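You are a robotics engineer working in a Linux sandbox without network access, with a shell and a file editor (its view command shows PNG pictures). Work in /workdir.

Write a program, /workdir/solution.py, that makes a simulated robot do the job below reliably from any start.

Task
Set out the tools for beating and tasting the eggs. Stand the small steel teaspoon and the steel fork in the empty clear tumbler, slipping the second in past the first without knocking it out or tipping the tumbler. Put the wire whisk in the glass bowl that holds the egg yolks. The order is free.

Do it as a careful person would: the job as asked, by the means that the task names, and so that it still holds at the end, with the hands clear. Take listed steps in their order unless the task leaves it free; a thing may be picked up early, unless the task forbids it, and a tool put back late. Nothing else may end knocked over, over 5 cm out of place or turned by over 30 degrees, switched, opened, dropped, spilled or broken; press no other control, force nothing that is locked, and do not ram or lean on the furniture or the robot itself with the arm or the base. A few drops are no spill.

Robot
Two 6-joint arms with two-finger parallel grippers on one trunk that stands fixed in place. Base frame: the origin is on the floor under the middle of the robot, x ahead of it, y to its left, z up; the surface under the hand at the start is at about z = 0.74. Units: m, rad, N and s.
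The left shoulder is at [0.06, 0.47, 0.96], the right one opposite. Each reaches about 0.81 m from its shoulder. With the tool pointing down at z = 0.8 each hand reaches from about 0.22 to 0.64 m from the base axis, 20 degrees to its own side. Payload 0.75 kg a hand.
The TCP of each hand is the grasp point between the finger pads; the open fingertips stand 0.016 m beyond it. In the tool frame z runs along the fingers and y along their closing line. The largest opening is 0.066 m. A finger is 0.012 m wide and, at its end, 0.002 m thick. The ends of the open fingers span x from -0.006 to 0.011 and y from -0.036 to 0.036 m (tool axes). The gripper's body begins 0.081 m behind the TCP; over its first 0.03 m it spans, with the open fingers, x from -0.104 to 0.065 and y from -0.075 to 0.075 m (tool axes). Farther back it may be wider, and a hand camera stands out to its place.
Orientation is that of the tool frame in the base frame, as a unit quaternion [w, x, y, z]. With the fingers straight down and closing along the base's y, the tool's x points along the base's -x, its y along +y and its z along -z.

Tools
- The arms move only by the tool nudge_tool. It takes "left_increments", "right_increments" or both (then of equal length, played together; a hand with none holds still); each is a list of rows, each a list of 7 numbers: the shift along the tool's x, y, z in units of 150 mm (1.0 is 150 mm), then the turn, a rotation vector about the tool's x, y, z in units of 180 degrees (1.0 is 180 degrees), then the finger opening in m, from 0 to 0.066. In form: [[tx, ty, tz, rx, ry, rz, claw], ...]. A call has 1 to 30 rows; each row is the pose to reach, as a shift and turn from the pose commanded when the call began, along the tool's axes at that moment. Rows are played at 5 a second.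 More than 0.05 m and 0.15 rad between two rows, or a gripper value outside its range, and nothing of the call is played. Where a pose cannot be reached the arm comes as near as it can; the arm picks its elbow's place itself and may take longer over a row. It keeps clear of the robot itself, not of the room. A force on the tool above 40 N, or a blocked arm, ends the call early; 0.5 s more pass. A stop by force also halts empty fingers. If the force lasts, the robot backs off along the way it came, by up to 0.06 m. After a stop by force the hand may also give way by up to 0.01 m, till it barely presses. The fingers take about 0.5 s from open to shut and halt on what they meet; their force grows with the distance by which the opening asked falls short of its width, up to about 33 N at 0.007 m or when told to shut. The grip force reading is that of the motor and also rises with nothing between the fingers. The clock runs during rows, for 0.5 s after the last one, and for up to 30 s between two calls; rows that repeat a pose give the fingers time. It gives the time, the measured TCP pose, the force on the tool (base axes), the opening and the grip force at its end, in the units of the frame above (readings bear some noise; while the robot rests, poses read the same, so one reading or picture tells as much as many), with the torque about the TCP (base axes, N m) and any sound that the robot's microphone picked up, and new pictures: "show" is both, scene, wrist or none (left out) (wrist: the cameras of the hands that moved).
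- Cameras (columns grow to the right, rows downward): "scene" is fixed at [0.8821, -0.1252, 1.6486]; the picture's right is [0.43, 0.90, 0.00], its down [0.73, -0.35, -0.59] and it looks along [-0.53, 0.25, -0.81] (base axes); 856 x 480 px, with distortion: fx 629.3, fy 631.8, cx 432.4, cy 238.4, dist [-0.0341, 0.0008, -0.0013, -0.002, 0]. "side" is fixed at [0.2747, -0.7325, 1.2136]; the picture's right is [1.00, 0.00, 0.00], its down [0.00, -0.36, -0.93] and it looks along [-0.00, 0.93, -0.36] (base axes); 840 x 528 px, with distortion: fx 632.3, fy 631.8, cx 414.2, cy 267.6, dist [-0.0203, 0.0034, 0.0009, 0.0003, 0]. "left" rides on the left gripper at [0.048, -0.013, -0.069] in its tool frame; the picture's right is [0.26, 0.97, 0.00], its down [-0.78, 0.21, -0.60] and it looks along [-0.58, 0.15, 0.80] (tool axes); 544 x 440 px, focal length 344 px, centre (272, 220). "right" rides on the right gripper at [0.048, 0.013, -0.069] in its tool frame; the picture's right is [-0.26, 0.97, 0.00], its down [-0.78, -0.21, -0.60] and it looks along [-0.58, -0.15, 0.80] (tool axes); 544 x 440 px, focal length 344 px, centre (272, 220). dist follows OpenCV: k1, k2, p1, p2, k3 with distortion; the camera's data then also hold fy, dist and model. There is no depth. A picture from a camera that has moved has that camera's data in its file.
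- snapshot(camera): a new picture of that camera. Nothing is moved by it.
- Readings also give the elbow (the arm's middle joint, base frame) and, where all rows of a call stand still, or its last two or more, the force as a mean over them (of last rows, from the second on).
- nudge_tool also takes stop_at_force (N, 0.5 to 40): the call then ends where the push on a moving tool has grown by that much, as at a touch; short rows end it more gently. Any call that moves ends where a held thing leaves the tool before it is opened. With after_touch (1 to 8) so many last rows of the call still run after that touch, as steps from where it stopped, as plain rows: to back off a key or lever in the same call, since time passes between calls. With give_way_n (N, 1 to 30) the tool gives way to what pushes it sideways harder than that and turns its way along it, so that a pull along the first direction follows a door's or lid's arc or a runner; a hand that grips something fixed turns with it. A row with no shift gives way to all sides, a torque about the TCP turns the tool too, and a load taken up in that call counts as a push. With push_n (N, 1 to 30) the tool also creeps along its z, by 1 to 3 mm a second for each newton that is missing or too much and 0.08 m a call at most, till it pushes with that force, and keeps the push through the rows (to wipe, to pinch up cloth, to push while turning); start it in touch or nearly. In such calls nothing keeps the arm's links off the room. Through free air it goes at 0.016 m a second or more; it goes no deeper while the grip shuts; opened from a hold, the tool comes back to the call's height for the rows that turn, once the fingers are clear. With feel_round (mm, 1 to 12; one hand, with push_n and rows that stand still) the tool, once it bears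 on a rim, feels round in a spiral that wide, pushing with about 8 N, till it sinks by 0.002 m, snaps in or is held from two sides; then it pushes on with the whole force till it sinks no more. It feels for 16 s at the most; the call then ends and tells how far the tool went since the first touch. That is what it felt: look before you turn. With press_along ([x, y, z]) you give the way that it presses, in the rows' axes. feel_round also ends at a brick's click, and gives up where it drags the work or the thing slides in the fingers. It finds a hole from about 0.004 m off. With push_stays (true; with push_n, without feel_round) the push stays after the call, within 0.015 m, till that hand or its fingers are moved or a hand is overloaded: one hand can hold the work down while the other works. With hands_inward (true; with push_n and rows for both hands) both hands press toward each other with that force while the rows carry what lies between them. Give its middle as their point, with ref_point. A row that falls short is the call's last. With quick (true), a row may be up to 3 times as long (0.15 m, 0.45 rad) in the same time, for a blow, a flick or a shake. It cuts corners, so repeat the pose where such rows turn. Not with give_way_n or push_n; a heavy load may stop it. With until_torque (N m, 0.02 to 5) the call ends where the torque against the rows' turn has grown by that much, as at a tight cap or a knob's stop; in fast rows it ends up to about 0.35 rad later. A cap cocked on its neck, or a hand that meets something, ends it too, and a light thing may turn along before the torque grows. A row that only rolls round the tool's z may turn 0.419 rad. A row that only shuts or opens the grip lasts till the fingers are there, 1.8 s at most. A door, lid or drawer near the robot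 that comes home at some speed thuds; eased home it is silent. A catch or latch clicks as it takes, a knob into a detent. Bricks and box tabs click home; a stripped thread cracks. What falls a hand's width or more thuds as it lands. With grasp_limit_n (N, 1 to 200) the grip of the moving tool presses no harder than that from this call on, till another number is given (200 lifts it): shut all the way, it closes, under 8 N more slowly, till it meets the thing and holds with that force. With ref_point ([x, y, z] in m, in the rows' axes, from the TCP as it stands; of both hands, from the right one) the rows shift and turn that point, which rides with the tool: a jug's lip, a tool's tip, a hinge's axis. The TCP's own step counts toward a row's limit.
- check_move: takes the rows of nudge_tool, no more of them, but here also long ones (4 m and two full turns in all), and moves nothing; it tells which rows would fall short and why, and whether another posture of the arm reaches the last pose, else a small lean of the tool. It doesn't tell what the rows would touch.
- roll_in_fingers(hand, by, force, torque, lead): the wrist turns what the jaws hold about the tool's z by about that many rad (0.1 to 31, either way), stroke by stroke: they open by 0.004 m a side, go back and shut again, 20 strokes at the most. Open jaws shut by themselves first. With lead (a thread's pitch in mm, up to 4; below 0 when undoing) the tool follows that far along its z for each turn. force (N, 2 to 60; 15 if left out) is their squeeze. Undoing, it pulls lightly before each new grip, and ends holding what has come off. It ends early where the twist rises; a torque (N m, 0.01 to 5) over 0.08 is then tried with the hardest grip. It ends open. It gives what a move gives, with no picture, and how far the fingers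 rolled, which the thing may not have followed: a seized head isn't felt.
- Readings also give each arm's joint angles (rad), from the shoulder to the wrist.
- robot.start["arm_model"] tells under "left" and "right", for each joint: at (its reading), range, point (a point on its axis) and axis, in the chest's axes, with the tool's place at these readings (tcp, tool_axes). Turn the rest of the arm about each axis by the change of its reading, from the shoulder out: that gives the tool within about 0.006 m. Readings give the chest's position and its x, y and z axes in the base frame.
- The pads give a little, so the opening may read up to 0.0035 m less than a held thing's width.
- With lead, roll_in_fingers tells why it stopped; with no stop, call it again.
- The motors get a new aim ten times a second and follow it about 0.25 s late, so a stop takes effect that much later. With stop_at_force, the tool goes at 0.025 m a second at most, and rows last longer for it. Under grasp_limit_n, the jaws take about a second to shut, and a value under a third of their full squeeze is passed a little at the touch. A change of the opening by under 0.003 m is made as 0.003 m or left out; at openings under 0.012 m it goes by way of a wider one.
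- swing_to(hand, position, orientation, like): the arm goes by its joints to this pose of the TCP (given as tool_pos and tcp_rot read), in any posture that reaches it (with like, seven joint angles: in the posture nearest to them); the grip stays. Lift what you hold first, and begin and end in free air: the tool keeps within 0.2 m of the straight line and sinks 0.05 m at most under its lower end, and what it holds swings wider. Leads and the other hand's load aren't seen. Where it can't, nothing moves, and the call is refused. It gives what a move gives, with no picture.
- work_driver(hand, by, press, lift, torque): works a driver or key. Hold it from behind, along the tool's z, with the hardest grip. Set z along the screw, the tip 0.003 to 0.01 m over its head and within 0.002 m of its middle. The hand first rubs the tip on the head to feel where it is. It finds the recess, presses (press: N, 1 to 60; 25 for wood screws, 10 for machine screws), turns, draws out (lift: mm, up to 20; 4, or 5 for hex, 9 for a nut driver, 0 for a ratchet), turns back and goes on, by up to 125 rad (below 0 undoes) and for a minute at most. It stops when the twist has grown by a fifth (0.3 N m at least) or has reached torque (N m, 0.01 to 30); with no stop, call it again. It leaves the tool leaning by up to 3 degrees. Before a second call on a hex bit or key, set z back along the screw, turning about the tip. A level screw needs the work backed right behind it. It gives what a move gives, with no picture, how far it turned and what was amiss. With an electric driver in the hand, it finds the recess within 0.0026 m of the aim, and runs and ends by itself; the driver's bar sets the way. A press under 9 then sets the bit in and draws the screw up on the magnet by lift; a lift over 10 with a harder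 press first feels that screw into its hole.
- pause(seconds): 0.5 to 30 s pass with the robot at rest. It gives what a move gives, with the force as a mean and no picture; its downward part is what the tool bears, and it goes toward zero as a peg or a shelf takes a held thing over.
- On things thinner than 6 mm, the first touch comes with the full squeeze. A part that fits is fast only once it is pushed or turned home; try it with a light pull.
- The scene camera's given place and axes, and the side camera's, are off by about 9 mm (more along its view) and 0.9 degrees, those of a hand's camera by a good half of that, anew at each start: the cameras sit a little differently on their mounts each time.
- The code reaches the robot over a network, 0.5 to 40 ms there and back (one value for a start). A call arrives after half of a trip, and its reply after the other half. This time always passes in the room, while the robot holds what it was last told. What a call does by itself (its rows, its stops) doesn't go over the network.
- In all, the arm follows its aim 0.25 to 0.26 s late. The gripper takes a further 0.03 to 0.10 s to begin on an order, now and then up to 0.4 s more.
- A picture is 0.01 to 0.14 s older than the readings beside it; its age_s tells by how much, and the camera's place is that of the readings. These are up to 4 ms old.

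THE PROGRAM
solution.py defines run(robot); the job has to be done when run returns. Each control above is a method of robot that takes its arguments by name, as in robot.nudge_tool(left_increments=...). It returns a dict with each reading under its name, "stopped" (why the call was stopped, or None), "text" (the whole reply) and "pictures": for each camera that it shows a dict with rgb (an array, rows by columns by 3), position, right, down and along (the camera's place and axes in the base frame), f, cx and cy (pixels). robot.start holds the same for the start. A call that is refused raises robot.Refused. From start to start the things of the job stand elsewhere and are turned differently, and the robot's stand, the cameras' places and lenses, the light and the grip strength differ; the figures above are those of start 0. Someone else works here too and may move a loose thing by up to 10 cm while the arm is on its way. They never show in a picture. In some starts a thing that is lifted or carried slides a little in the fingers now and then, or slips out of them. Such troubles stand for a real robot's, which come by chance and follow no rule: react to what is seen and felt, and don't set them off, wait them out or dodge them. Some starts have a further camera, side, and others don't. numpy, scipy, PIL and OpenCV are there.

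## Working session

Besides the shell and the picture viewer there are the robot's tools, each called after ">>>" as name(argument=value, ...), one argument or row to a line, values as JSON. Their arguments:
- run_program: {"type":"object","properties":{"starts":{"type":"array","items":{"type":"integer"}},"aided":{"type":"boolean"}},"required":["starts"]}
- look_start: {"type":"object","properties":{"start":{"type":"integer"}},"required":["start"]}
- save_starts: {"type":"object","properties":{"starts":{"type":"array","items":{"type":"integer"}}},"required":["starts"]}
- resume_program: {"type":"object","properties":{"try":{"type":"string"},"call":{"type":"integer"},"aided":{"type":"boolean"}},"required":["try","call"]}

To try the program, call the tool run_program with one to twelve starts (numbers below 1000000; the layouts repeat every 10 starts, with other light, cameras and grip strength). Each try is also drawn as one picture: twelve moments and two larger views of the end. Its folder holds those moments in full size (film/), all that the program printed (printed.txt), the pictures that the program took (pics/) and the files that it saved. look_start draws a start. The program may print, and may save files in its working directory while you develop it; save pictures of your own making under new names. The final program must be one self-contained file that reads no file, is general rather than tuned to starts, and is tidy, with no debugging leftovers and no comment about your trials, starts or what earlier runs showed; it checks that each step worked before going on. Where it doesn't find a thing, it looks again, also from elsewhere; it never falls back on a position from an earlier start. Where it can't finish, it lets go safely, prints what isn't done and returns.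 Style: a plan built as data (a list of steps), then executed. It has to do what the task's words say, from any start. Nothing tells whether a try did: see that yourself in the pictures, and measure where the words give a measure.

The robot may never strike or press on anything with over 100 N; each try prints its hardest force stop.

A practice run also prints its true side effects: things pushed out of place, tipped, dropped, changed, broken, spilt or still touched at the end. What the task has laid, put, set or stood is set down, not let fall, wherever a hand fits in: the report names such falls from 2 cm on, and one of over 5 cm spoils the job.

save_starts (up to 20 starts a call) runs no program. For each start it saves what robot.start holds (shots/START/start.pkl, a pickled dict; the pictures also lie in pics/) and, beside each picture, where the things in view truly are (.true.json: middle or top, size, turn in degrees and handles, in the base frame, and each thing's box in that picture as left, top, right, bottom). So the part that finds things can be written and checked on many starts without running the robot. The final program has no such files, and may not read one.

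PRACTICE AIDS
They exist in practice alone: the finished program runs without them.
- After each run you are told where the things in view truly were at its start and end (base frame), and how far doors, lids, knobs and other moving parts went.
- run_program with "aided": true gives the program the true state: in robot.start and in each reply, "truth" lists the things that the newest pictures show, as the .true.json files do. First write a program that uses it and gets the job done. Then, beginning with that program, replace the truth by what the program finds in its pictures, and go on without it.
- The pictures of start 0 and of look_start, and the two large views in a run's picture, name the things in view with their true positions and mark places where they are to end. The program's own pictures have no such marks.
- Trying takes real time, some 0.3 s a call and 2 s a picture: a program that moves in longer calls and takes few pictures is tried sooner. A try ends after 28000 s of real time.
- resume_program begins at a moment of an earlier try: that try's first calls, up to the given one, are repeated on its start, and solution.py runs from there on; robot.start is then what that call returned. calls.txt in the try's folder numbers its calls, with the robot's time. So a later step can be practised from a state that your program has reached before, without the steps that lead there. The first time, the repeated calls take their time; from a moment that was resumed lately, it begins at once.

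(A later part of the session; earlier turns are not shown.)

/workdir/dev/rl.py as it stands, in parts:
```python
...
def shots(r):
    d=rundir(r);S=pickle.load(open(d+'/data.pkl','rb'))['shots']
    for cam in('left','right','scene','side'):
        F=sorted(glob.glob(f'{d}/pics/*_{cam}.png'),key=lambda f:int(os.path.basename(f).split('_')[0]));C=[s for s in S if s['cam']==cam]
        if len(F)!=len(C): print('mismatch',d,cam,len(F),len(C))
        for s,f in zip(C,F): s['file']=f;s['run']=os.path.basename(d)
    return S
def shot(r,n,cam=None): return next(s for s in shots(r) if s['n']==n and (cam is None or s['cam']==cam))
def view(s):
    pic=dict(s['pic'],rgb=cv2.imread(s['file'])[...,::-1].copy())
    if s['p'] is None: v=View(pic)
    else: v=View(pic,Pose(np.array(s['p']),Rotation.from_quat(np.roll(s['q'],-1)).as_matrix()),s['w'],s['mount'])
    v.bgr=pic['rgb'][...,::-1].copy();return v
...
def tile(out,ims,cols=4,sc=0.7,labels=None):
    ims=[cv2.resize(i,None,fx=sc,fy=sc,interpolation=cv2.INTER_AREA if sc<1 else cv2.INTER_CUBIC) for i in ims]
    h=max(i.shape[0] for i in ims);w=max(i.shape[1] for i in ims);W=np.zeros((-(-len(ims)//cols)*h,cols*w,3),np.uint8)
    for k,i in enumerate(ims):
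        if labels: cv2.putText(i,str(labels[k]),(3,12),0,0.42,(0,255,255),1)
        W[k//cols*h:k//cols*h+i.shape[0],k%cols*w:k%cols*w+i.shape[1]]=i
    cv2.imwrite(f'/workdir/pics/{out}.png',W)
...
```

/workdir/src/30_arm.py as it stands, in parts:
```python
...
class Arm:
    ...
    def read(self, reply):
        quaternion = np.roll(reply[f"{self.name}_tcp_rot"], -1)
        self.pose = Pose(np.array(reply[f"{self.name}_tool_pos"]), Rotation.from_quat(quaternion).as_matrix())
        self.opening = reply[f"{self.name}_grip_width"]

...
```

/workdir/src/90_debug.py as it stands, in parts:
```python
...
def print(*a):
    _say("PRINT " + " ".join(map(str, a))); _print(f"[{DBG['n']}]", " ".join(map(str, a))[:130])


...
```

```bash
cd /workdir; cat src/50_job.py src/90_debug.py; cat dev/rl.py dev/tr.sh
```

```text
# ---------------------------------------------------------------- doing it

PARKING = np.array([0.30, 0.52, 1.08])
# Places on the table to look at, in turn: which arm, x, y.
LOOKOUTS = [("right", 0.36, -0.02), ("right", 0.36, -0.26), ("left", 0.36, 0.06), ("right", 0.44, -0.14),
            ("left", 0.44, 0.22), ("right", 0.38, -0.42), ("left", 0.36, -0.08)]
SURE = {TEASPOON: 0.88, FORK: 0.88, WHISK: 0.8, TUMBLER: 0.8, BOWL: 0.65}
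ATTEMPTS = 6


class Job:
    def __init__(self, robot):
        self.robot = robot
        self.arms = {name: Arm(robot, name) for name in ("left", "right")}
        self.table = Table(list(self.arms.values()))
        self.load = None

    def loose(self):
        return [thing for thing in (TEASPOON, FORK, WHISK) if thing not in self.table.placed]

    def fixed_view(self, camera="scene"):
        return View(self.robot.snapshot(camera=camera)["pictures"][camera])

    def travel(self, arm, goal):
        arm.play(self.table.route(arm, goal, self.load))

    def park(self, arm):
        place = PARKING * [1, arm.side, 1]
        if apart(arm.aim.p, place) > 0.05:
            self.travel(arm, Pose(place, fingers_down(0.0)))

    def take_turn(self, arm, goal):
        """Move the other arm out of the way, then this one to the goal."""
        for other in self.arms.values():
            if other is not arm:
                self.park(other)
        self.travel(arm, goal)

    def views(self):
        yield self.fixed_view()
        for name, x, y in LOOKOUTS:
            arm = self.arms[name]
            vantage = self.table.vantage(arm, np.array([x, y, TABLE]), -arm.side * np.pi / 2)
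            if vantage:
                self.take_turn(arm, vantage)
                yield arm.look()

    def survey(self):
        """Look from one place after another till the vessels and the loose utensils are found."""
        best = dict.fromkeys([TUMBLER, BOWL] + self.loose(), 0.6)
        for view in self.views():
            self.table.note_bare_parts(view)
            doubt = 0.2 if view.tool is None else 0.0
            for vessel in (TUMBLER, BOWL):
                if best[vessel] < SURE[vessel]:
                    rim, score = find_vessel(view, vessel, WORKTOP)
                    score -= doubt if vessel is TUMBLER and score > 0.8 else 0
                    if score > best[vessel]:
                        best[vessel], self.table.rims[vessel] = score, view.at_height(rim, TABLE + vessel.height)
            if view.tool is not None:
                for thing, (score, pose) in identify(view, self.loose(), WORKTOP).items():
                    if score > best[thing]:
                        best[thing], self.table.poses[thing] = score, pose + UP * (TABLE - pose.p[2])
            if all(score >= SURE[thing] for thing, score in best.items()):
                break
        return [thing for thing, score in best.items() if score > 0.6]

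    def pick(self, grip):
        """Take the utensil, looking again at each height; gives the grip as it turned out."""
        arm, thing, table = grip.arm, grip.thing, self.table
        arm.claw = OPEN
        self.take_turn(arm, grip.above(table.poses[thing], *APPROACH[0]))
        found = identify(arm.look(), self.loose(), around(table.poses[thing].p, 0.17))
        if thing not in found:
            raise Trouble(f"the {thing.name} is no longer there")
        pose = found[thing][1]
        table.poses[thing] = pose + UP * (TABLE - pose.p[2])
        if table.grip_merit(grip, table.poses[thing]) < 0.1:
            raise Trouble(f"the {thing.name} does not lie as expected")
        if apart(arm.aim.p, grip.above(pose, *APPROACH[0]).p) > 0.03:
            self.travel(arm, grip.above(table.poses[thing], *APPROACH[0]))
        for stage in APPROACH[1:]:
            arm.steer(grip.above(pose, *stage))
            pose = self.follow(arm, thing, pose)
            arm.claw = grip.opening
        for _ in range(3):
            goal = grip.above(pose, *APPROACH[-1])
            if apart(arm.pose.p, goal.p) < 0.003:
                break
            arm.steer(goal + UP * (arm.pose.p[2] - goal.p[2]))
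        arm.touch_down(TABLE + grip.tool().p[2])
        pose = self.follow(arm, thing, pose)
        hold = pose.inverse() @ arm.pose
        tip = hold.p + hold.R[:, 2] * FINGERTIP
        if abs(tip[1]) > 0.009:
            raise Trouble(f"the {thing.name} is not between the fingers")
        self.load = replace(grip.shut(), along=thing.length / 2 - tip[0], pitch=np.arctan2(hold.R[0, 2], -hold.R[2, 2]))
        arm.set_fingers(0.0)
        self.check_load()
        arm.look()
        arm.line(arm.raised(arm.aim, 0.07), 0.015)
        self.check_load()

    def follow(self, arm, thing, pose):
        score, pose = refit(arm.look(), thing, pose)
        if score < 0.6:
            raise Trouble(f"the {thing.name} is no longer there")
        return pose

    def check_load(self):
        arm, thing = self.load.arm, self.load.thing
        if not 0.4 * thing.gauge < arm.opening < thing.gauge + 0.008:
            self.load = None
            raise Trouble(f"the {thing.name} is not in the {arm.name} hand")

    def let_go(self):
        self.load.arm.set_fingers(self.load.opening)
        self.load = None

    def set_down(self, pose):
        grip, arm = self.load, self.load.arm
        tool = pose @ grip.tool()
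        self.travel(arm, arm.raised(tool, 0.06))
        self.check_load()
        arm.look()
        arm.steer(tool + UP * 0.018)
        arm.touch_down(tool.p[2])
        self.check_load()
        self.let_go()
        self.table.poses[grip.thing] = pose
        arm.line(arm.raised(arm.aim, 0.08), 0.015)

    def sight(self, grip, vessel, entry):
        """See the vessel with the empty hand from where it will work, so that the arm's errors cancel."""
        arm, rim = grip.arm, self.table.rims[vessel]
        goal = backed_off(arm, (entry.rest + rim) @ grip.shut().tool(), vessel)
        arm.claw = OPEN
        self.take_turn(arm, arm.raised(goal, 0.04))
        arm.steer(goal)
        seen, score = find_vessel(arm.look(), vessel, around(rim, 0.06))
        if score < 0.55:
            raise Trouble(f"the {vessel.name} is no longer there")
        return seen

    def deliver(self, vessel, entry, rim):
        grip, arm = self.load, self.load.arm
        self.travel(arm, arm.raised((entry.mouth + rim) @ grip.tool(), 0.04))
        for depth in (0, 0.35, 0.7, 1):
            self.check_load()
            tool = (entry.at(depth) + rim) @ grip.tool()
            arm.steer(tool, 0.008)
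            arm.look()
            if depth == 0:
                self.fixed_view()
        self.check_load()
        self.let_go()
        arm.steer(backed_off(arm, tool, vessel))
        arm.set_fingers(OPEN)
        arm.look()
        self.table.placed[grip.thing] = vessel
        pose = entry.rest + rim
        if vessel is TUMBLER:
            R = pose.R @ turn(1, LEAN - rad(33))
            pose = Pose(pose.place(grip.thing.point(np.zeros(1)))[0] - R @ grip.thing.point(0.0), R)
        self.table.poses[grip.thing] = pose

    def put(self, thing, vessel):
        table = self.table
        merit, grip, entry = table.direct(thing, vessel)
        if merit < 0.45:
            better, carrying, spot = table.stopover(thing, vessel, table.carrying_grips(thing))
            if better > merit:
                self.pick(carrying)
                self.set_down(spot)
                merit, grip, entry = table.direct(thing, vessel)
        if merit < 0.1:
            raise Trouble(f"no hand gets at the {thing.name}")
        rim = self.sight(grip, vessel, entry)
        self.pick(grip)
        self.deliver(vessel, entry, rim)

    def recover(self):
        """Lay down what is still held, and lift both hands."""
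        if self.load:
            self.set_down(self.table.poses[self.load.thing])
        for arm in self.arms.values():
            if arm.pose.p[2] < TABLE + 0.1:
                arm.claw = max(arm.claw, 0.03)
                arm.line(arm.raised(arm.aim, 0.1), 0.015)
            arm.claw = OPEN


PLAN = [(TEASPOON, TUMBLER), (FORK, TUMBLER), (WHISK, BOWL)]


def run(robot):
    job = Job(robot)
    for thing, vessel in PLAN:
        for attempt in range(ATTEMPTS):
            try:
                job.recover()
                if attempt or not job.table.rims:
                    found = job.survey()
                    if thing not in found or vessel not in found:
                        raise Trouble("not found")
                job.put(thing, vessel)
                break
            except Trouble as trouble:
                print(f"{thing.name}: {trouble}")
    for arm in job.arms.values():
        job.park(arm)

# ======== DEV ONLY ========
import pickle, time, traceback
np.set_printoptions(precision=3, suppress=True, linewidth=200)
DBG = dict(n=0, t=0.0, truth={}, shots=[], stack=[], job=None, calls=[], log=[])


def _f(x):
    if isinstance(x, Pose):
        if x.p.ndim > 1: return "poses"
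        return f"<{x.p} yaw{np.degrees(bearing(x.R[:, 0])):.0f} sl{np.degrees(np.arcsin(x.R[2, 0])):.0f}>"
    if isinstance(x, (Utensil, Vessel, Arm)): return x.name
    if isinstance(x, Grip): return f"G({x.arm.name} {x.thing.name} s={x.along:.3f} a={np.degrees(x.pitch):.0f} r={np.degrees(x.roll):.0f} k={np.degrees(x.skew):.0f})"
    if isinstance(x, Entry): return f"E(az{np.degrees(bearing(x.rest.R[:, 0])):.0f})"
    if isinstance(x, View): return "V"
    if isinstance(x, dict): return "{" + ", ".join(f"{_f(k)}:{_f(v)}" for k, v in x.items()) + "}"
    if isinstance(x, (list, tuple)): return "(" + ", ".join(_f(v) for v in x[:4]) + ")"
    if isinstance(x, (float, np.floating)): return f"{x:.3f}"
    if isinstance(x, np.ndarray): return str(x.ravel()[:6])
    return str(x)[:60]


def _say(s):
    DBG['log'].append(f"[{DBG['n']} {DBG['t']:.0f}s] " + " " * len(DBG['stack']) + s)


_print = print
def print(*a):
    _say("PRINT " + " ".join(map(str, a))); _print(f"[{DBG['n']}]", " ".join(map(str, a))[:130])


def _trace(owner, name, enter=False):
    fn = owner[name] if isinstance(owner, dict) else getattr(owner, name, None)
    if fn is None: return
    def wrapper(*a, **k):
        args = ", ".join(_f(v) for v in a if not isinstance(v, (Job, Table, View)))
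        if enter:
            _say(f"{name}({args})"); DBG['stack'].append(name)
        t0 = time.process_time()
        try:
            r = fn(*a, **k)
        finally:
            if enter: DBG['stack'].pop()
        if not enter: _say(f"{name}({args[:70]}) -> {_f(r)} [{time.process_time() - t0:.1f}s]")
        elif r is not None: _say(f"{name} -> {_f(r)}")
        return r
    if isinstance(owner, dict): owner[name] = wrapper
    else: setattr(owner, name, wrapper)


class _Robot:
    def __init__(s, robot):
        s._r = robot; s.start = robot.start; s.Refused = robot.Refused; s._note(robot.start, None)
    def _note(s, r, what):
        DBG['t'] = r.get('time', DBG['t'])
        t = r.get('truth')
        if isinstance(t, dict): t = t.get('things', t)
        for x in t or []:
            if 'centre' in x and x['name'] in ('teaspoon', 'fork', 'whisk', 'tumbler', 'glass bowl'):
                old = DBG['truth'].get(x['name'])
                if old is None or np.linalg.norm(np.subtract(old['centre'], x['centre'])) > 0.0025 or abs(old.get('tilt', 0) - x.get('tilt', 0)) > 2:
                    _say(f"   TRUE {x['name']} {x['centre']} yaw {x.get('yaw')} tilt {x.get('tilt')}")
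                    DBG['truth'][x['name']] = x
        DBG['calls'].append(dict(n=DBG['n'], stack=list(DBG['stack']), **{k: v for k, v in r.items() if k not in ('pictures', 'truth', 'text', 'arm_model')}))
        if any(w in r.get('text', '') for w in ('sound', 'heard', 'thud', 'microphone')):
            _say("   SOUND " + " | ".join(l for l in r['text'].splitlines() if any(w in l for w in ('sound', 'heard', 'thud', 'microphone')))[:200])
        job = DBG['job']
        for cam, pic in (r.get('pictures') or {}).items():
            arm = job.arms.get(cam) if job else None
            load = job.load if job else None
            DBG['shots'].append(dict(n=DBG['n'], cam=cam, pic={k: v for k, v in pic.items() if k != 'rgb'}, stack=list(DBG['stack']),
                p=r.get(f'{cam}_tool_pos'), q=r.get(f'{cam}_tcp_rot'), w=r.get(f'{cam}_grip_width'), mount=arm.mount if arm else None,
                load=load and (load.arm.name, load.thing.name, load.along, load.pitch), truth=dict(DBG['truth']),
                rims=job and {k.name: v for k, v in job.table.rims.items()}, poses=job and {k.name: (v.p, v.R) for k, v in job.table.poses.items()}))
    def __getattr__(s, name):
        fn = getattr(s._r, name)
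        def call(**k):
            r = fn(**k); DBG['n'] += 1; s._note(r, name)
            if r.get('stopped'): _say(f"   STOPPED {r['stopped']}")
            return r
        return call


def _arm_trace(name):
    fn = getattr(Arm, name)
    def wrapper(self, *a, **k):
        r = fn(self, *a, **k)
        extra = f" err {(self.pose.p - a[0].p) * 1000} {np.degrees(self.pose.angle_to(a[0])):.1f}deg" if name == 'steer' else f" {_f(a)}"
        _say(f"{self.name}.{name} p={self.pose.p} lag={((self.pose.p - self.aim.p) * 1000).round()} w={self.opening} F={DBG['calls'][-1].get(self.name + '_ft_force')}{extra}")
        return r
    setattr(Arm, name, wrapper)


for _n in ('steer', 'touch_down', 'set_fingers'): _arm_trace(_n)
for _n in ('identify', 'refit', 'find_vessel', 'shows_yolks', 'in_hand', 'resting'):
    if _n in globals(): _trace(globals(), _n)
_trace(View, 'mount_error')
for _n in ('direct', 'stopover'): _trace(Table, _n)
for _n in ('survey', 'pick', 'set_down', 'sight', 'deliver', 'put', 'travel', 'confirm', 'look_into'): _trace(Job, _n, True)
_init = Job.__init__
def _job_init(self, robot):
    _init(self, robot); DBG['job'] = self
Job.__init__ = _job_init
_run = run
def run(robot):
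    try:
        _run(_Robot(robot))
    except Exception:
        _print(traceback.format_exc()[-900:])
    finally:
        pickle.dump(dict(shots=DBG['shots'], calls=DBG['calls']), open('data.pkl', 'wb'))
        open('trace.txt', 'w').write("\n".join(DBG['log']) + "\n")
        _print(f"END calls={DBG['n']} t={DBG['t']:.0f} cpu={time.process_time():.0f}")
import sys,time,pickle,types,glob,os;sys.path.insert(0,'/workdir/dev')
exec(''.join(open('/workdir/src/'+f).read() for f in('10_base.py','20_vision.py','30_arm.py','40_plan.py')))
np.set_printoptions(precision=3,suppress=True,linewidth=170)
TH={t.name:t for t in(TEASPOON,FORK,WHISK)}
def rundir(r): return glob.glob(f'/workdir/runs/{r}*')[0]
def shots(r):
    d=rundir(r);S=pickle.load(open(d+'/data.pkl','rb'))['shots']
    for cam in('left','right','scene','side'):
        F=sorted(glob.glob(f'{d}/pics/*_{cam}.png'),key=lambda f:int(os.path.basename(f).split('_')[0]));C=[s for s in S if s['cam']==cam]
        if len(F)!=len(C): print('mismatch',d,cam,len(F),len(C))
        for s,f in zip(C,F): s['file']=f;s['run']=os.path.basename(d)
    return S
def shot(r,n,cam=None): return next(s for s in shots(r) if s['n']==n and (cam is None or s['cam']==cam))
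def view(s):
    pic=dict(s['pic'],rgb=cv2.imread(s['file'])[...,::-1].copy())
    if s['p'] is None: v=View(pic)
    else: v=View(pic,Pose(np.array(s['p']),Rotation.from_quat(np.roll(s['q'],-1)).as_matrix()),s['w'],s['mount'])
    v.bgr=pic['rgb'][...,::-1].copy();return v
def draw(v,thing,pose,col=(0,255,0),im=None):
    im=v.bgr if im is None else im
    m,st,h=sections(v,thing,Pose(pose.p[None],pose.R[None]))
    for k in(-1,1):
        for u in (m+k*h[...,None]*st)[0,:SECTIONS]: cv2.circle(im,tuple(np.round(u).astype(int)),1,col,-1)
    return im
def ring(v,rim,r,col=(255,0,255)):
    for u in v.project(rim+CIRCLE*r): cv2.circle(v.bgr,tuple(np.round(u).astype(int)),1,col,-1)
def tile(out,ims,cols=4,sc=0.7,labels=None):
    ims=[cv2.resize(i,None,fx=sc,fy=sc,interpolation=cv2.INTER_AREA if sc<1 else cv2.INTER_CUBIC) for i in ims]
    h=max(i.shape[0] for i in ims);w=max(i.shape[1] for i in ims);W=np.zeros((-(-len(ims)//cols)*h,cols*w,3),np.uint8)
    for k,i in enumerate(ims):
        if labels: cv2.putText(i,str(labels[k]),(3,12),0,0.42,(0,255,255),1)
        W[k//cols*h:k//cols*h+i.shape[0],k%cols*w:k%cols*w+i.shape[1]]=i
    cv2.imwrite(f'/workdir/pics/{out}.png',W)
def true_lying(s,name):
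    t=s['truth'][name];return lying(np.r_[t['centre'][:2],TABLE,rad(t['yaw'])])
#!/bin/sh
# tr.sh run lo hi [grep -v pattern]
awk -v lo=$2 -v hi=$3 '{n=substr($1,2)+0; if(n>=lo&&n<=hi) print}' /workdir/runs/$1*/trace.txt | grep -v -E "${4:-mount_error}" | sed -e 's/ \+/ /g' -e 's/\[ /[/g' -e 's/ \]/]/g' -e 's/\[0.18 -0.6 0.75 0.5\]/ALL/' | cut -c1-200
```

```bash
cd /workdir; cat dev/v3.py dev/v4.py dev/v5.py dev/t4.py; python3 - <<'E'
exec(open('/workdir/dev/rl.py').read())
for r in ['012_start0','013_start1','013_start3','013_start4','013_start5','013_start2']:
    print(r,[(s['n'],s['cam'][0],s['stack'][-1][:4] if s['stack'] else '',s['load'][1][:2] if s['load'] else '') for s in shots(r) if s['stack'] and s['stack'][-1] in('deliver','sight')])
E
```

```text
exec(open('/workdir/dev/rl.py').read())
r=sys.argv[1];S=[s for s in shots(r) if s['cam']!='scene' and s['stack'] and s['stack'][-1] in sys.argv[2].split(',')]
tile('m1',[view(s).bgr for s in S],cols=6,sc=0.5,labels=[s['n'] for s in S])
exec(open('/workdir/dev/rl.py').read())
for r in sys.argv[1:]:
  for s in shots(r):
    if s['load'] and s['cam']==s['load'][0]:
        t=s['truth'][s['load'][1]];v=Pose(np.array(s['p']),Rotation.from_quat(np.roll(s['q'],-1)).as_matrix())
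        g=Grip(None,TH[s['load'][1]],*s['load'][2:]);e=v@g.tool().inverse();c=e.place(np.array([[0,0,{'teaspoon':0.007,'fork':0.011,'whisk':0.027}[s['load'][1]]]]))[0]
        print(r,s['n'],s['stack'][-1],s['load'][1],f"s={g.along:.3f} a={np.degrees(g.pitch):.0f} w={s['w']} exp tilt {-np.degrees(np.arcsin(e.R[2,0])):.0f} yaw {np.degrees(bearing(e.R[:,0])):.0f} true {t['tilt']} {t['yaw']} d_tool",((t['centre']-c)@v.R*1000).round())
exec(open('/workdir/dev/rl.py').read())
ims=[];lab=[]
for a in sys.argv[1:]:
  r,*ns=a.split(',')
  for n in ns:
    s=shot(r,int(n));v=view(s)
    if s['load']:
        g=Grip(None,TH[s['load'][1]],*s['load'][2:]);draw(v,g.thing,v.tool@g.tool().inverse())
    ims.append(v.bgr);lab.append(f'{r[4:]} {n}')
tile('m1',ims,cols=4,sc=0.75,labels=lab)
import sys,time,pickle,types;sys.path.insert(0,'dev')
from common import load,truth
exec(''.join(open('src/'+f).read() for f in('10_base.py','20_vision.py','30_arm.py','40_plan.py')))
np.set_printoptions(precision=3,suppress=True,linewidth=170)
G=lambda g:f"{g.arm.name} s={g.along} a={np.degrees(g.pitch):.0f} r={np.degrees(g.roll):.0f} k={np.degrees(g.skew):.0f}"
for s in range(10):
    st=load(s);th=truth(s);rb=types.SimpleNamespace(start=st);T=Table([Arm(rb,'left'),Arm(rb,'right')])
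    T.note_bare_parts(View(st['pictures']['scene']))
    T.rims={TUMBLER:np.r_[th['tumbler']['centre'][:2],0.832],BOWL:np.r_[th['glass bowl']['centre'][:2],0.825]}
    for U in(TEASPOON,FORK,WHISK): T.poses[U]=lying(np.r_[th[U.name]['centre'][:2],0.74,rad(th[U.name]['yaw'])])
    for U,V in((TEASPOON,TUMBLER),(FORK,TUMBLER),(WHISK,BOWL)):
        t0=time.time();m,g,e=T.direct(U,V);line=f'{s} {U.name[:5]:5s} direct {m:.2f} '
        if m<0.45:
            m2,g2,sp=T.stopover(U,V,T.carrying_grips(U));T.poses[U]=sp
            line+=f'-> relay {m2:.2f} {G(g2)} to {sp.p[:2]} {np.degrees(bearing(sp.R[:,0])):.0f} ';m,g,e=T.direct(U,V);line+=f'direct {m:.2f} '
        az=bearing(e.rest.R[:,0])+(np.pi if V is TUMBLER else 0)
        print(line,G(g),f'az {np.degrees(wrap(az)):.0f} off {(e.rest.p*e.rest.R[:,1]).sum():.3f} em {T.entry_merit(g,V,e):.2f} {time.time()-t0:.1f}s')
        if V is TUMBLER:
            T.placed[U]=V;R=turn(2,az+np.pi)@turn(1,rad(57));T.poses[U]=Pose(T.rims[V]-UP*0.08-heading(az)*0.022-R@U.point(0.0),R)
012_start0 [(7, 'r', 'sigh', ''), (28, 'r', 'deli', 'te'), (29, 's', 'deli', 'te'), (31, 'r', 'deli', 'te'), (32, 's', 'deli', 'te'), (34, 'r', 'deli', 'te'), (35, 's', 'deli', 'te'), (37, 'r', 'deli', 'te'), (38, 's', 'deli', 'te'), (42, 'r', 'deli', ''), (47, 'r', 'sigh', ''), (68, 'r', 'deli', 'fo'), (69, 's', 'deli', 'fo'), (71, 'r', 'deli', 'fo'), (72, 's', 'deli', 'fo'), (74, 'r', 'deli', 'fo'), (75, 's', 'deli', 'fo'), (77, 'r', 'deli', 'fo'), (78, 's', 'deli', 'fo'), (82, 'r', 'deli', ''), (134, 'l', 'sigh', ''), (151, 'l', 'deli', 'wh'), (152, 's', 'deli', 'wh'), (154, 'l', 'deli', 'wh'), (155, 's', 'deli', 'wh'), (157, 'l', 'deli', 'wh'), (158, 's', 'deli', 'wh'), (160, 'l', 'deli', 'wh'), (161, 's', 'deli', 'wh'), (165, 'l', 'deli', '')]
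013_start1 [(26, 'r', 'sigh', ''), (47, 'r', 'sigh', ''), (73, 'r', 'deli', 'te'), (74, 's', 'deli', 'te'), (76, 'r', 'deli', 'te'), (78, 'r', 'deli', 'te'), (80, 'r', 'deli', 'te'), (84, 'r', 'deli', ''), (88, 'r', 'sigh', ''), (114, 'r', 'deli', 'fo'), (115, 's', 'deli', 'fo'), (117, 'r', 'deli', 'fo'), (119, 'r', 'deli', 'fo'), (121, 'r', 'deli', 'fo'), (125, 'r', 'deli', ''), (165, 'l', 'sigh', ''), (188, 'l', 'deli', 'wh'), (189, 's', 'deli', 'wh'), (191, 'l', 'deli', 'wh'), (193, 'l', 'deli', 'wh'), (195, 'l', 'deli', 'wh'), (199, 'l', 'deli', '')]
013_start3 [(10, 'l', 'sigh', ''), (30, 'l', 'deli', 'te'), (31, 's', 'deli', 'te'), (33, 'l', 'deli', 'te'), (35, 'l', 'deli', 'te'), (37, 'l', 'deli', 'te'), (41, 'l', 'deli', ''), (44, 'l', 'sigh', ''), (68, 'l', 'deli', 'fo'), (69, 's', 'deli', 'fo'), (71, 'l', 'deli', 'fo'), (73, 'l', 'deli', 'fo'), (75, 'l', 'deli', 'fo'), (79, 'l', 'deli', ''), (119, 'l', 'sigh', ''), (138, 'l', 'deli', 'wh'), (139, 's', 'deli', 'wh'), (141, 'l', 'deli', 'wh'), (143, 'l', 'deli', 'wh'), (145, 'l', 'deli', 'wh'), (149, 'l', 'deli', '')]
013_start4 [(64, 'l', 'sigh', ''), (90, 'l', 'deli', 'te'), (91, 's', 'deli', 'te'), (93, 'l', 'deli', 'te'), (95, 'l', 'deli', 'te'), (97, 'l', 'deli', 'te'), (101, 'l', 'deli', ''), (106, 'r', 'sigh', ''), (128, 'r', 'deli', 'fo'), (129, 's', 'deli', 'fo'), (131, 'r', 'deli', 'fo'), (133, 'r', 'deli', 'fo'), (135, 'r', 'deli', 'fo'), (139, 'r', 'deli', ''), (181, 'l', 'sigh', ''), (201, 'l', 'deli', 'wh'), (202, 's', 'deli', 'wh'), (204, 'l', 'deli', 'wh'), (206, 'l', 'deli', 'wh'), (208, 'l', 'deli', 'wh'), (212, 'l', 'deli', '')]
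013_start5 [(9, 'r', 'sigh', ''), (33, 'r', 'deli', 'te'), (34, 's', 'deli', 'te'), (36, 'r', 'deli', 'te'), (38, 'r', 'deli', 'te'), (40, 'r', 'deli', 'te'), (44, 'r', 'deli', ''), (48, 'r', 'sigh', ''), (87, 'r', 'sigh', ''), (112, 'r', 'deli', 'fo'), (113, 's', 'deli', 'fo'), (115, 'r', 'deli', 'fo'), (117, 'r', 'deli', 'fo'), (119, 'r', 'deli', 'fo'), (123, 'r', 'deli', ''), (162, 'l', 'sigh', ''), (183, 'l', 'deli', 'wh'), (184, 's', 'deli', 'wh'), (186, 'l', 'deli', 'wh'), (188, 'l', 'deli', 'wh'), (190, 'l', 'deli', 'wh'), (194, 'l', 'deli', '')]
013_start2 [(61, 'r', 'sigh', ''), (87, 'r', 'deli', 'te'), (88, 's', 'deli', 'te'), (90, 'r', 'deli', 'te'), (92, 'r', 'deli', 'te'), (94, 'r', 'deli', 'te'), (98, 'r', 'deli', ''), (102, 'r', 'sigh', ''), (148, 'r', 'sigh', ''), (172, 'r', 'deli', 'fo'), (173, 's', 'deli', 'fo'), (175, 'r', 'deli', 'fo'), (177, 'r', 'deli', 'fo'), (179, 'r', 'deli', 'fo'), (183, 'r', 'deli', '')]
```

```bash
cd /workdir; python3 dev/v5.py 012_start0,7,28,37,42 012_start0,47,68,77,82 013_start3,10,30,68,79
```

```text
Traceback (most recent call last):
  File "/workdir/dev/v5.py", line 6, in <module>
    s=shot(r,int(n));v=view(s)
                       ~~~~^^^
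  File "<string>", line 17, in view
  File "<string>", line 179, in __init__
ValueError: matmul: Input operand 1 does not have enough dimensions (has 0, gufunc core with signature (n?,k),(k,m?)->(n?,m?) requires 1)
```

View /workdir/pics/m1.png

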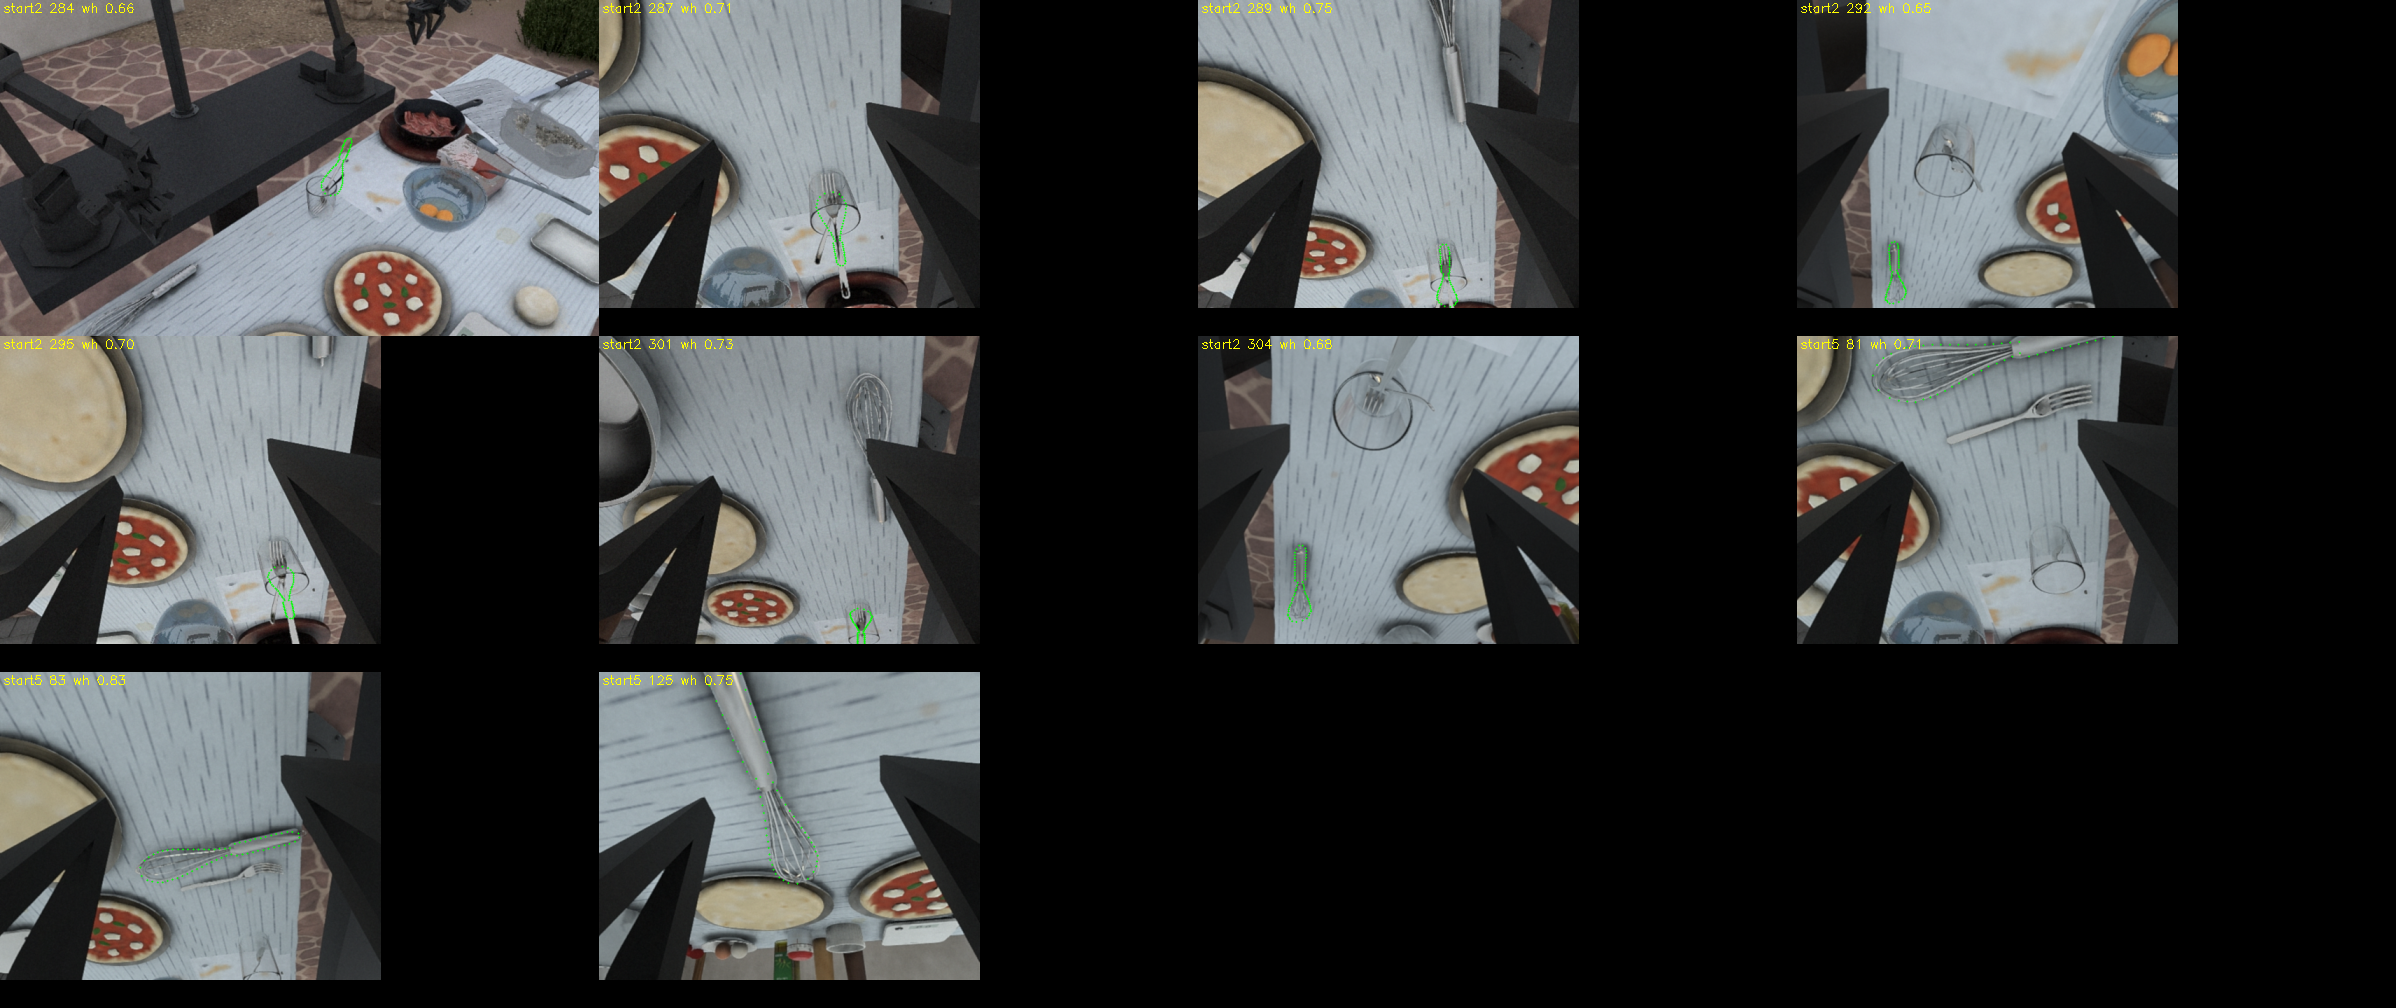

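```bash
cd /workdir; python3 - <<'E'
exec(open('/workdir/dev/rl.py').read())
for r in ['012_start0','013_start3']:
  for s in shots(r)[:8]: print(r,s['n'],s['cam'],s['mount'])
E
```

```text
012_start0 0 scene None
012_start0 0 right None
012_start0 0 left None
012_start0 0 side None
012_start0 1 scene None
012_start0 4 right None
012_start0 7 right None
012_start0 9 right [-0.001 -0.003  0.003]
013_start3 0 scene None
013_start3 0 right None
013_start3 0 left None
013_start3 0 side None
013_start3 1 scene None
013_start3 4 right [ 0.006  0.004 -0.009]
013_start3 6 right [ 0.006  0.004 -0.009]
013_start3 10 left [-0.    -0.005 -0.009]
```

```bash
cd /workdir; python3 - <<'E'
s=open('dev/rl.py').read()
s=s.replace("""        for s,f in zip(C,F): s['file']=f;s['run']=os.path.basename(d)
""","""        for s,f in zip(C,F): s['file']=f;s['run']=os.path.basename(d)
        M=[s['mount'] for s in C if s['mount'] is not None]
        for s in C:
            if s['mount'] is None: s['mount']=M[-1] if M else np.zeros(3)
""")
open('dev/rl.py','w').write(s)
E
python3 dev/v5.py 012_start0,7,28,37,42 012_start0,47,68,77,82 013_start3,10,30,68,79
```

```text
(no output)
```

View /workdir/pics/m1.png

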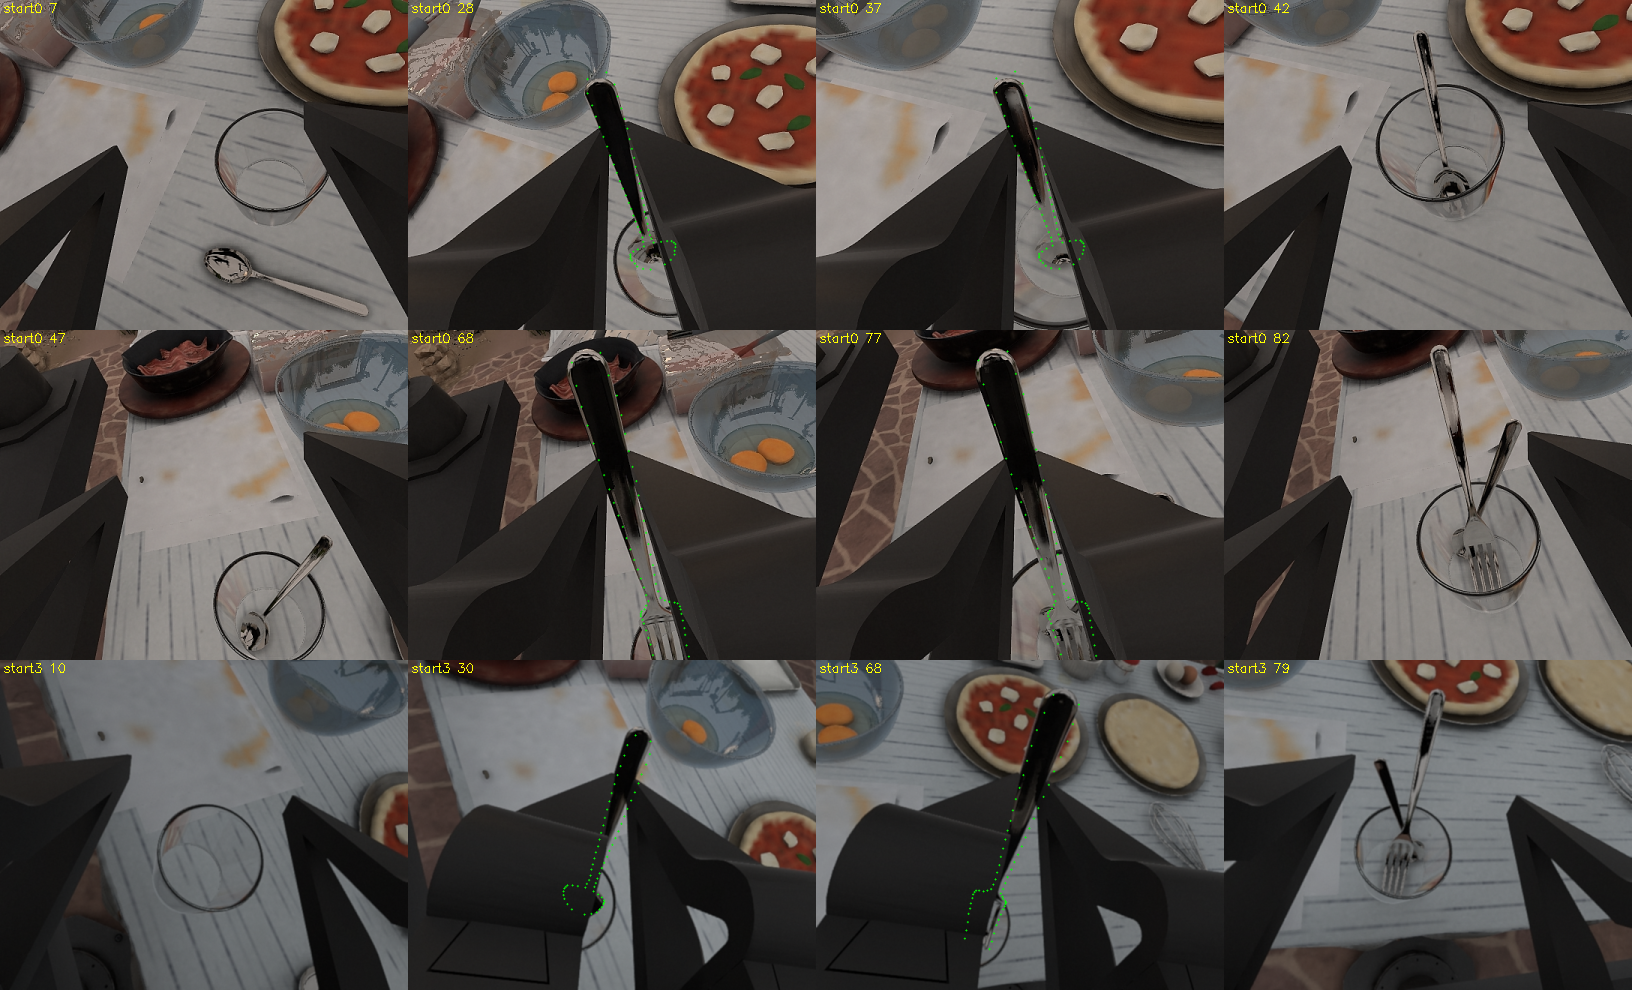

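```bash
cd /workdir; python3 dev/v4.py 012_start0 013_start1 013_start2 013_start3 013_start4 013_start5 | awk '{ $1=substr($1,5); print }' | grep -v "XX" | awk 'BEGIN{p=""} { k=$1" "$3" "$4; c[k]++; if($3!="deliver" || k!=p || 1) print; p=k }' | sed -e 's/deliver/dl/; s/teaspoon/sp/; s/set_down/sd/; s/d_tool//; s/ \+/ /g' | awk '$3!="dl" || (n[$1 $4]++ % 3==0)'
```

```text
start0 28 dl sp s=0.114 a=11 w=0.008 exp tilt 73 yaw -150 true 77 -152.0 [-1. 4. 3.]
start0 37 dl sp s=0.114 a=11 w=0.008 exp tilt 73 yaw -150 true 76 -152.0 [-3. 6. 3.]
start0 68 dl fork s=0.157 a=2 w=0.0095 exp tilt 73 yaw -91 true 74 -92.0 [ 7. 7. -5.]
start0 77 dl fork s=0.157 a=2 w=0.0095 exp tilt 73 yaw -90 true 72 -92.0 [ 4. 8. -8.]
start0 151 dl whisk s=0.235 a=13 w=0.0196 exp tilt 34 yaw 0 true 35 1.0 [3. 2. 6.]
start0 160 dl whisk s=0.235 a=13 w=0.0196 exp tilt 33 yaw 0 true 34 2.0 [3. 3. 7.]
start1 68 pick sp s=0.118 a=11 w=0.0081 exp tilt -0 yaw -6 true 2 -3.0 [ 9. 6. -4.]
start1 73 dl sp s=0.118 a=11 w=0.0081 exp tilt 73 yaw 179 true 71 -173.0 [ 1. 0. -5.]
start1 80 dl sp s=0.118 a=11 w=0.0081 exp tilt 73 yaw 179 true 71 -174.0 [-1. 1. -6.]
start1 109 pick fork s=0.160 a=11 w=0.0096 exp tilt -0 yaw -178 true 0 -177.0 [ 3. -1. 1.]
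start1 114 dl fork s=0.160 a=11 w=0.0096 exp tilt 73 yaw -101 true 74 -94.0 [ 6. 6. -3.]
start1 121 dl fork s=0.160 a=11 w=0.0096 exp tilt 73 yaw -99 true 71 -93.0 [ 1. 6. -6.]
start1 144 pick whisk s=0.202 a=13 w=0.0178 exp tilt -0 yaw -102 true 0 -100.0 [12. 2. -1.]
start1 147 sd whisk s=0.202 a=13 w=0.0178 exp tilt -0 yaw -60 true 0 -58.0 [13. 2. -2.]
start1 184 pick whisk s=0.246 a=24 w=0.0196 exp tilt -0 yaw -58 true 1 -58.0 [ 6. 1. -1.]
start1 188 dl whisk s=0.246 a=24 w=0.0196 exp tilt 33 yaw 0 true 33 -1.0 [ 6. 0. -2.]
start1 195 dl whisk s=0.246 a=24 w=0.0196 exp tilt 33 yaw 0 true 33 -1.0 [ 6. 0. -2.]
start2 43 pick sp s=0.061 a=-1 w=0.005 exp tilt -5 yaw 105 true 0 103.0 [2. 1. 6.]
start2 46 sd sp s=0.061 a=-1 w=0.005 exp tilt -0 yaw 30 true 5 31.0 [-3. -3. 8.]
start2 82 pick sp s=0.103 a=6 w=0.0075 exp tilt -4 yaw 32 true 0 31.0 [-1. -6. 7.]
start2 87 dl sp s=0.103 a=6 w=0.0075 exp tilt 73 yaw -171 true 76 -166.0 [-13. 8. 8.]
start2 94 dl sp s=0.103 a=6 w=0.0075 exp tilt 73 yaw -171 true 63 -168.0 [-10. 12. -1.]
start2 167 pick fork s=0.156 a=13 w=0.0097 exp tilt 1 yaw 90 true 0 90.0 [ 6. -1. -2.]
start2 172 dl fork s=0.156 a=13 w=0.0097 exp tilt 74 yaw -89 true 73 -88.0 [-2. 5. -2.]
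start2 179 dl fork s=0.156 a=13 w=0.0097 exp tilt 74 yaw -89 true 73 -88.0 [-3. 7. -3.]
start2 203 sd whisk s=0.201 a=9 w=0.018 exp tilt -1 yaw -85 true 2 -86.0 [-0. -1. 3.]
start2 218 sd whisk s=0.201 a=9 w=0.0177 exp tilt -0 yaw -85 true 2 -86.0 [-1. -1. 2.]
start2 234 sd whisk s=0.201 a=9 w=0.0177 exp tilt -0 yaw -85 true 2 -87.0 [-0. -1. 2.]
start2 250 sd whisk s=0.201 a=9 w=0.0177 exp tilt -0 yaw -85 true 1 -86.0 [-0. -1. 1.]
start2 265 sd whisk s=0.201 a=9 w=0.0177 exp tilt -1 yaw -85 true 2 -86.0 [-0. -2. 1.]
start3 26 pick sp s=0.114 a=13 w=0.0078 exp tilt 3 yaw -2 true 0 -2.0 [ 8. -9. -3.]
start3 30 dl sp s=0.114 a=13 w=0.0078 exp tilt 73 yaw -118 true 70 -113.0 [-3. 2. -7.]
start3 37 dl sp s=0.114 a=13 w=0.0078 exp tilt 73 yaw -121 true 69 -116.0 [-3. 2. -8.]
start3 63 pick fork s=0.156 a=13 w=0.0096 exp tilt 1 yaw -15 true 0 -15.0 [ 7. -9. -3.]
start3 68 dl fork s=0.156 a=13 w=0.0096 exp tilt 74 yaw 173 true 73 177.0 [-0. 12. -9.]
start3 75 dl fork s=0.156 a=13 w=0.0096 exp tilt 73 yaw 170 true 69 172.0 [ -4. 11. -11.]
start3 98 pick whisk s=0.201 a=3 w=0.017 exp tilt 0 yaw 30 true 4 30.0 [ 7. -4. 1.]
start3 101 sd whisk s=0.201 a=3 w=0.017 exp tilt 0 yaw -60 true 7 -61.0 [ 0. -1. -2.]
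start3 134 pick whisk s=0.239 a=12 w=0.0192 exp tilt 3 yaw -60 true 0 -61.0 [ 4. -10. -7.]
start3 138 dl whisk s=0.239 a=12 w=0.0192 exp tilt 34 yaw 0 true 29 0.0 [ 8. -0. -7.]
start3 145 dl whisk s=0.239 a=12 w=0.0192 exp tilt 33 yaw 0 true 28 -1.0 [ 8. -1. -7.]
start4 44 pick sp s=0.066 a=-15 w=0.0046 exp tilt -3 yaw -132 true 0 -136.0 [-2. 2. -2.]
start4 47 sd sp s=0.066 a=-15 w=0.0046 exp tilt -0 yaw -105 true 3 -108.0 [-2. 2. -3.]
start4 86 pick sp s=0.111 a=22 w=0.0073 exp tilt 3 yaw -103 true 5 -105.0 [ 3. -2. -1.]
start4 90 dl sp s=0.111 a=22 w=0.0073 exp tilt 74 yaw 179 true 71 176.0 [ 7. 6. -7.]
start4 97 dl sp s=0.111 a=22 w=0.0073 exp tilt 73 yaw -179 true 69 178.0 [ 5. 7. -9.]
start4 124 pick fork s=0.154 a=3 w=0.0095 exp tilt 3 yaw 11 true 0 13.0 [ 5. 7. -1.]
start4 128 dl fork s=0.154 a=3 w=0.0095 exp tilt 74 yaw -100 true 72 -96.0 [-4. -1. -1.]
start4 135 dl fork s=0.154 a=3 w=0.0095 exp tilt 73 yaw -99 true 69 -96.0 [-7. -2. -3.]
start4 162 pick whisk s=0.199 a=3 w=0.0174 exp tilt 4 yaw -18 true 0 -18.0 [ 8. 5. -3.]
start4 165 sd whisk s=0.199 a=3 w=0.0174 exp tilt 0 yaw -45 true 3 -45.0 [12. 3. -2.]
start4 197 pick whisk s=0.224 a=11 w=0.0193 exp tilt -2 yaw -42 true 1 -45.0 [-9. -9. 4.]
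start4 201 dl whisk s=0.224 a=11 w=0.0193 exp tilt 34 yaw 0 true 34 -2.0 [-7. -1. 4.]
start4 208 dl whisk s=0.224 a=11 w=0.0193 exp tilt 33 yaw 0 true 30 -2.0 [-8. -2. -1.]
start5 29 pick sp s=0.110 a=12 w=0.0077 exp tilt -0 yaw 108 true 0 111.0 [4. 4. 4.]
start5 33 dl sp s=0.110 a=12 w=0.0073 exp tilt 74 yaw -151 true 83 -131.0 [11. -8. 5.]
start5 40 dl sp s=0.110 a=12 w=0.0073 exp tilt 74 yaw -151 true 81 -135.0 [ 9. -11. 3.]
start5 107 pick fork s=0.157 a=2 w=0.0095 exp tilt -0 yaw -174 true 0 -170.0 [6. 5. 2.]
start5 112 dl fork s=0.157 a=2 w=0.0095 exp tilt 73 yaw -68 true 82 -56.0 [-1. -8. 20.]
start5 119 dl fork s=0.157 a=2 w=0.008 exp tilt 75 yaw -67 true 74 -61.0 [ 25. -12. 12.]
start5 141 pick whisk s=0.204 a=11 w=0.0178 exp tilt -1 yaw -4 true 7 -1.0 [8. 9. 0.]
start5 144 sd whisk s=0.204 a=11 w=0.0178 exp tilt 0 yaw -60 true 14 -57.0 [ 7. 7. 11.]
start5 179 pick whisk s=0.229 a=24 w=0.0196 exp tilt -0 yaw -64 true 2 -58.0 [ 0. 20. -1.]
start5 183 dl whisk s=0.229 a=24 w=0.0196 exp tilt 34 yaw 0 true 34 1.0 [3. 1. 3.]
start5 190 dl whisk s=0.229 a=24 w=0.0196 exp tilt 33 yaw -0 true 34 2.0 [2. 3. 2.]
```

```bash
cd /workdir; cat > dev/v7.py <<'E'
exec(open('/workdir/dev/rl.py').read())
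ims=[];lab=[]
for a in sys.argv[1:]:
  r,*ns=a.split(',')
  for n in ns:
    s=shot(r,int(n));v=view(s)
    v.bgr=np.uint8(255*(v.bgr/255.)**0.6)
    ims.append(v.bgr[100:,130:450].copy());lab.append(f'{r[4:]} {n}')
tile('m1',ims,cols=4,sc=1.5,labels=lab)
E
python3 dev/v7.py 013_start3,30,68 013_start4,90,95 013_start5,33,112 013_start1,73,114
```

```text
(no output)
```

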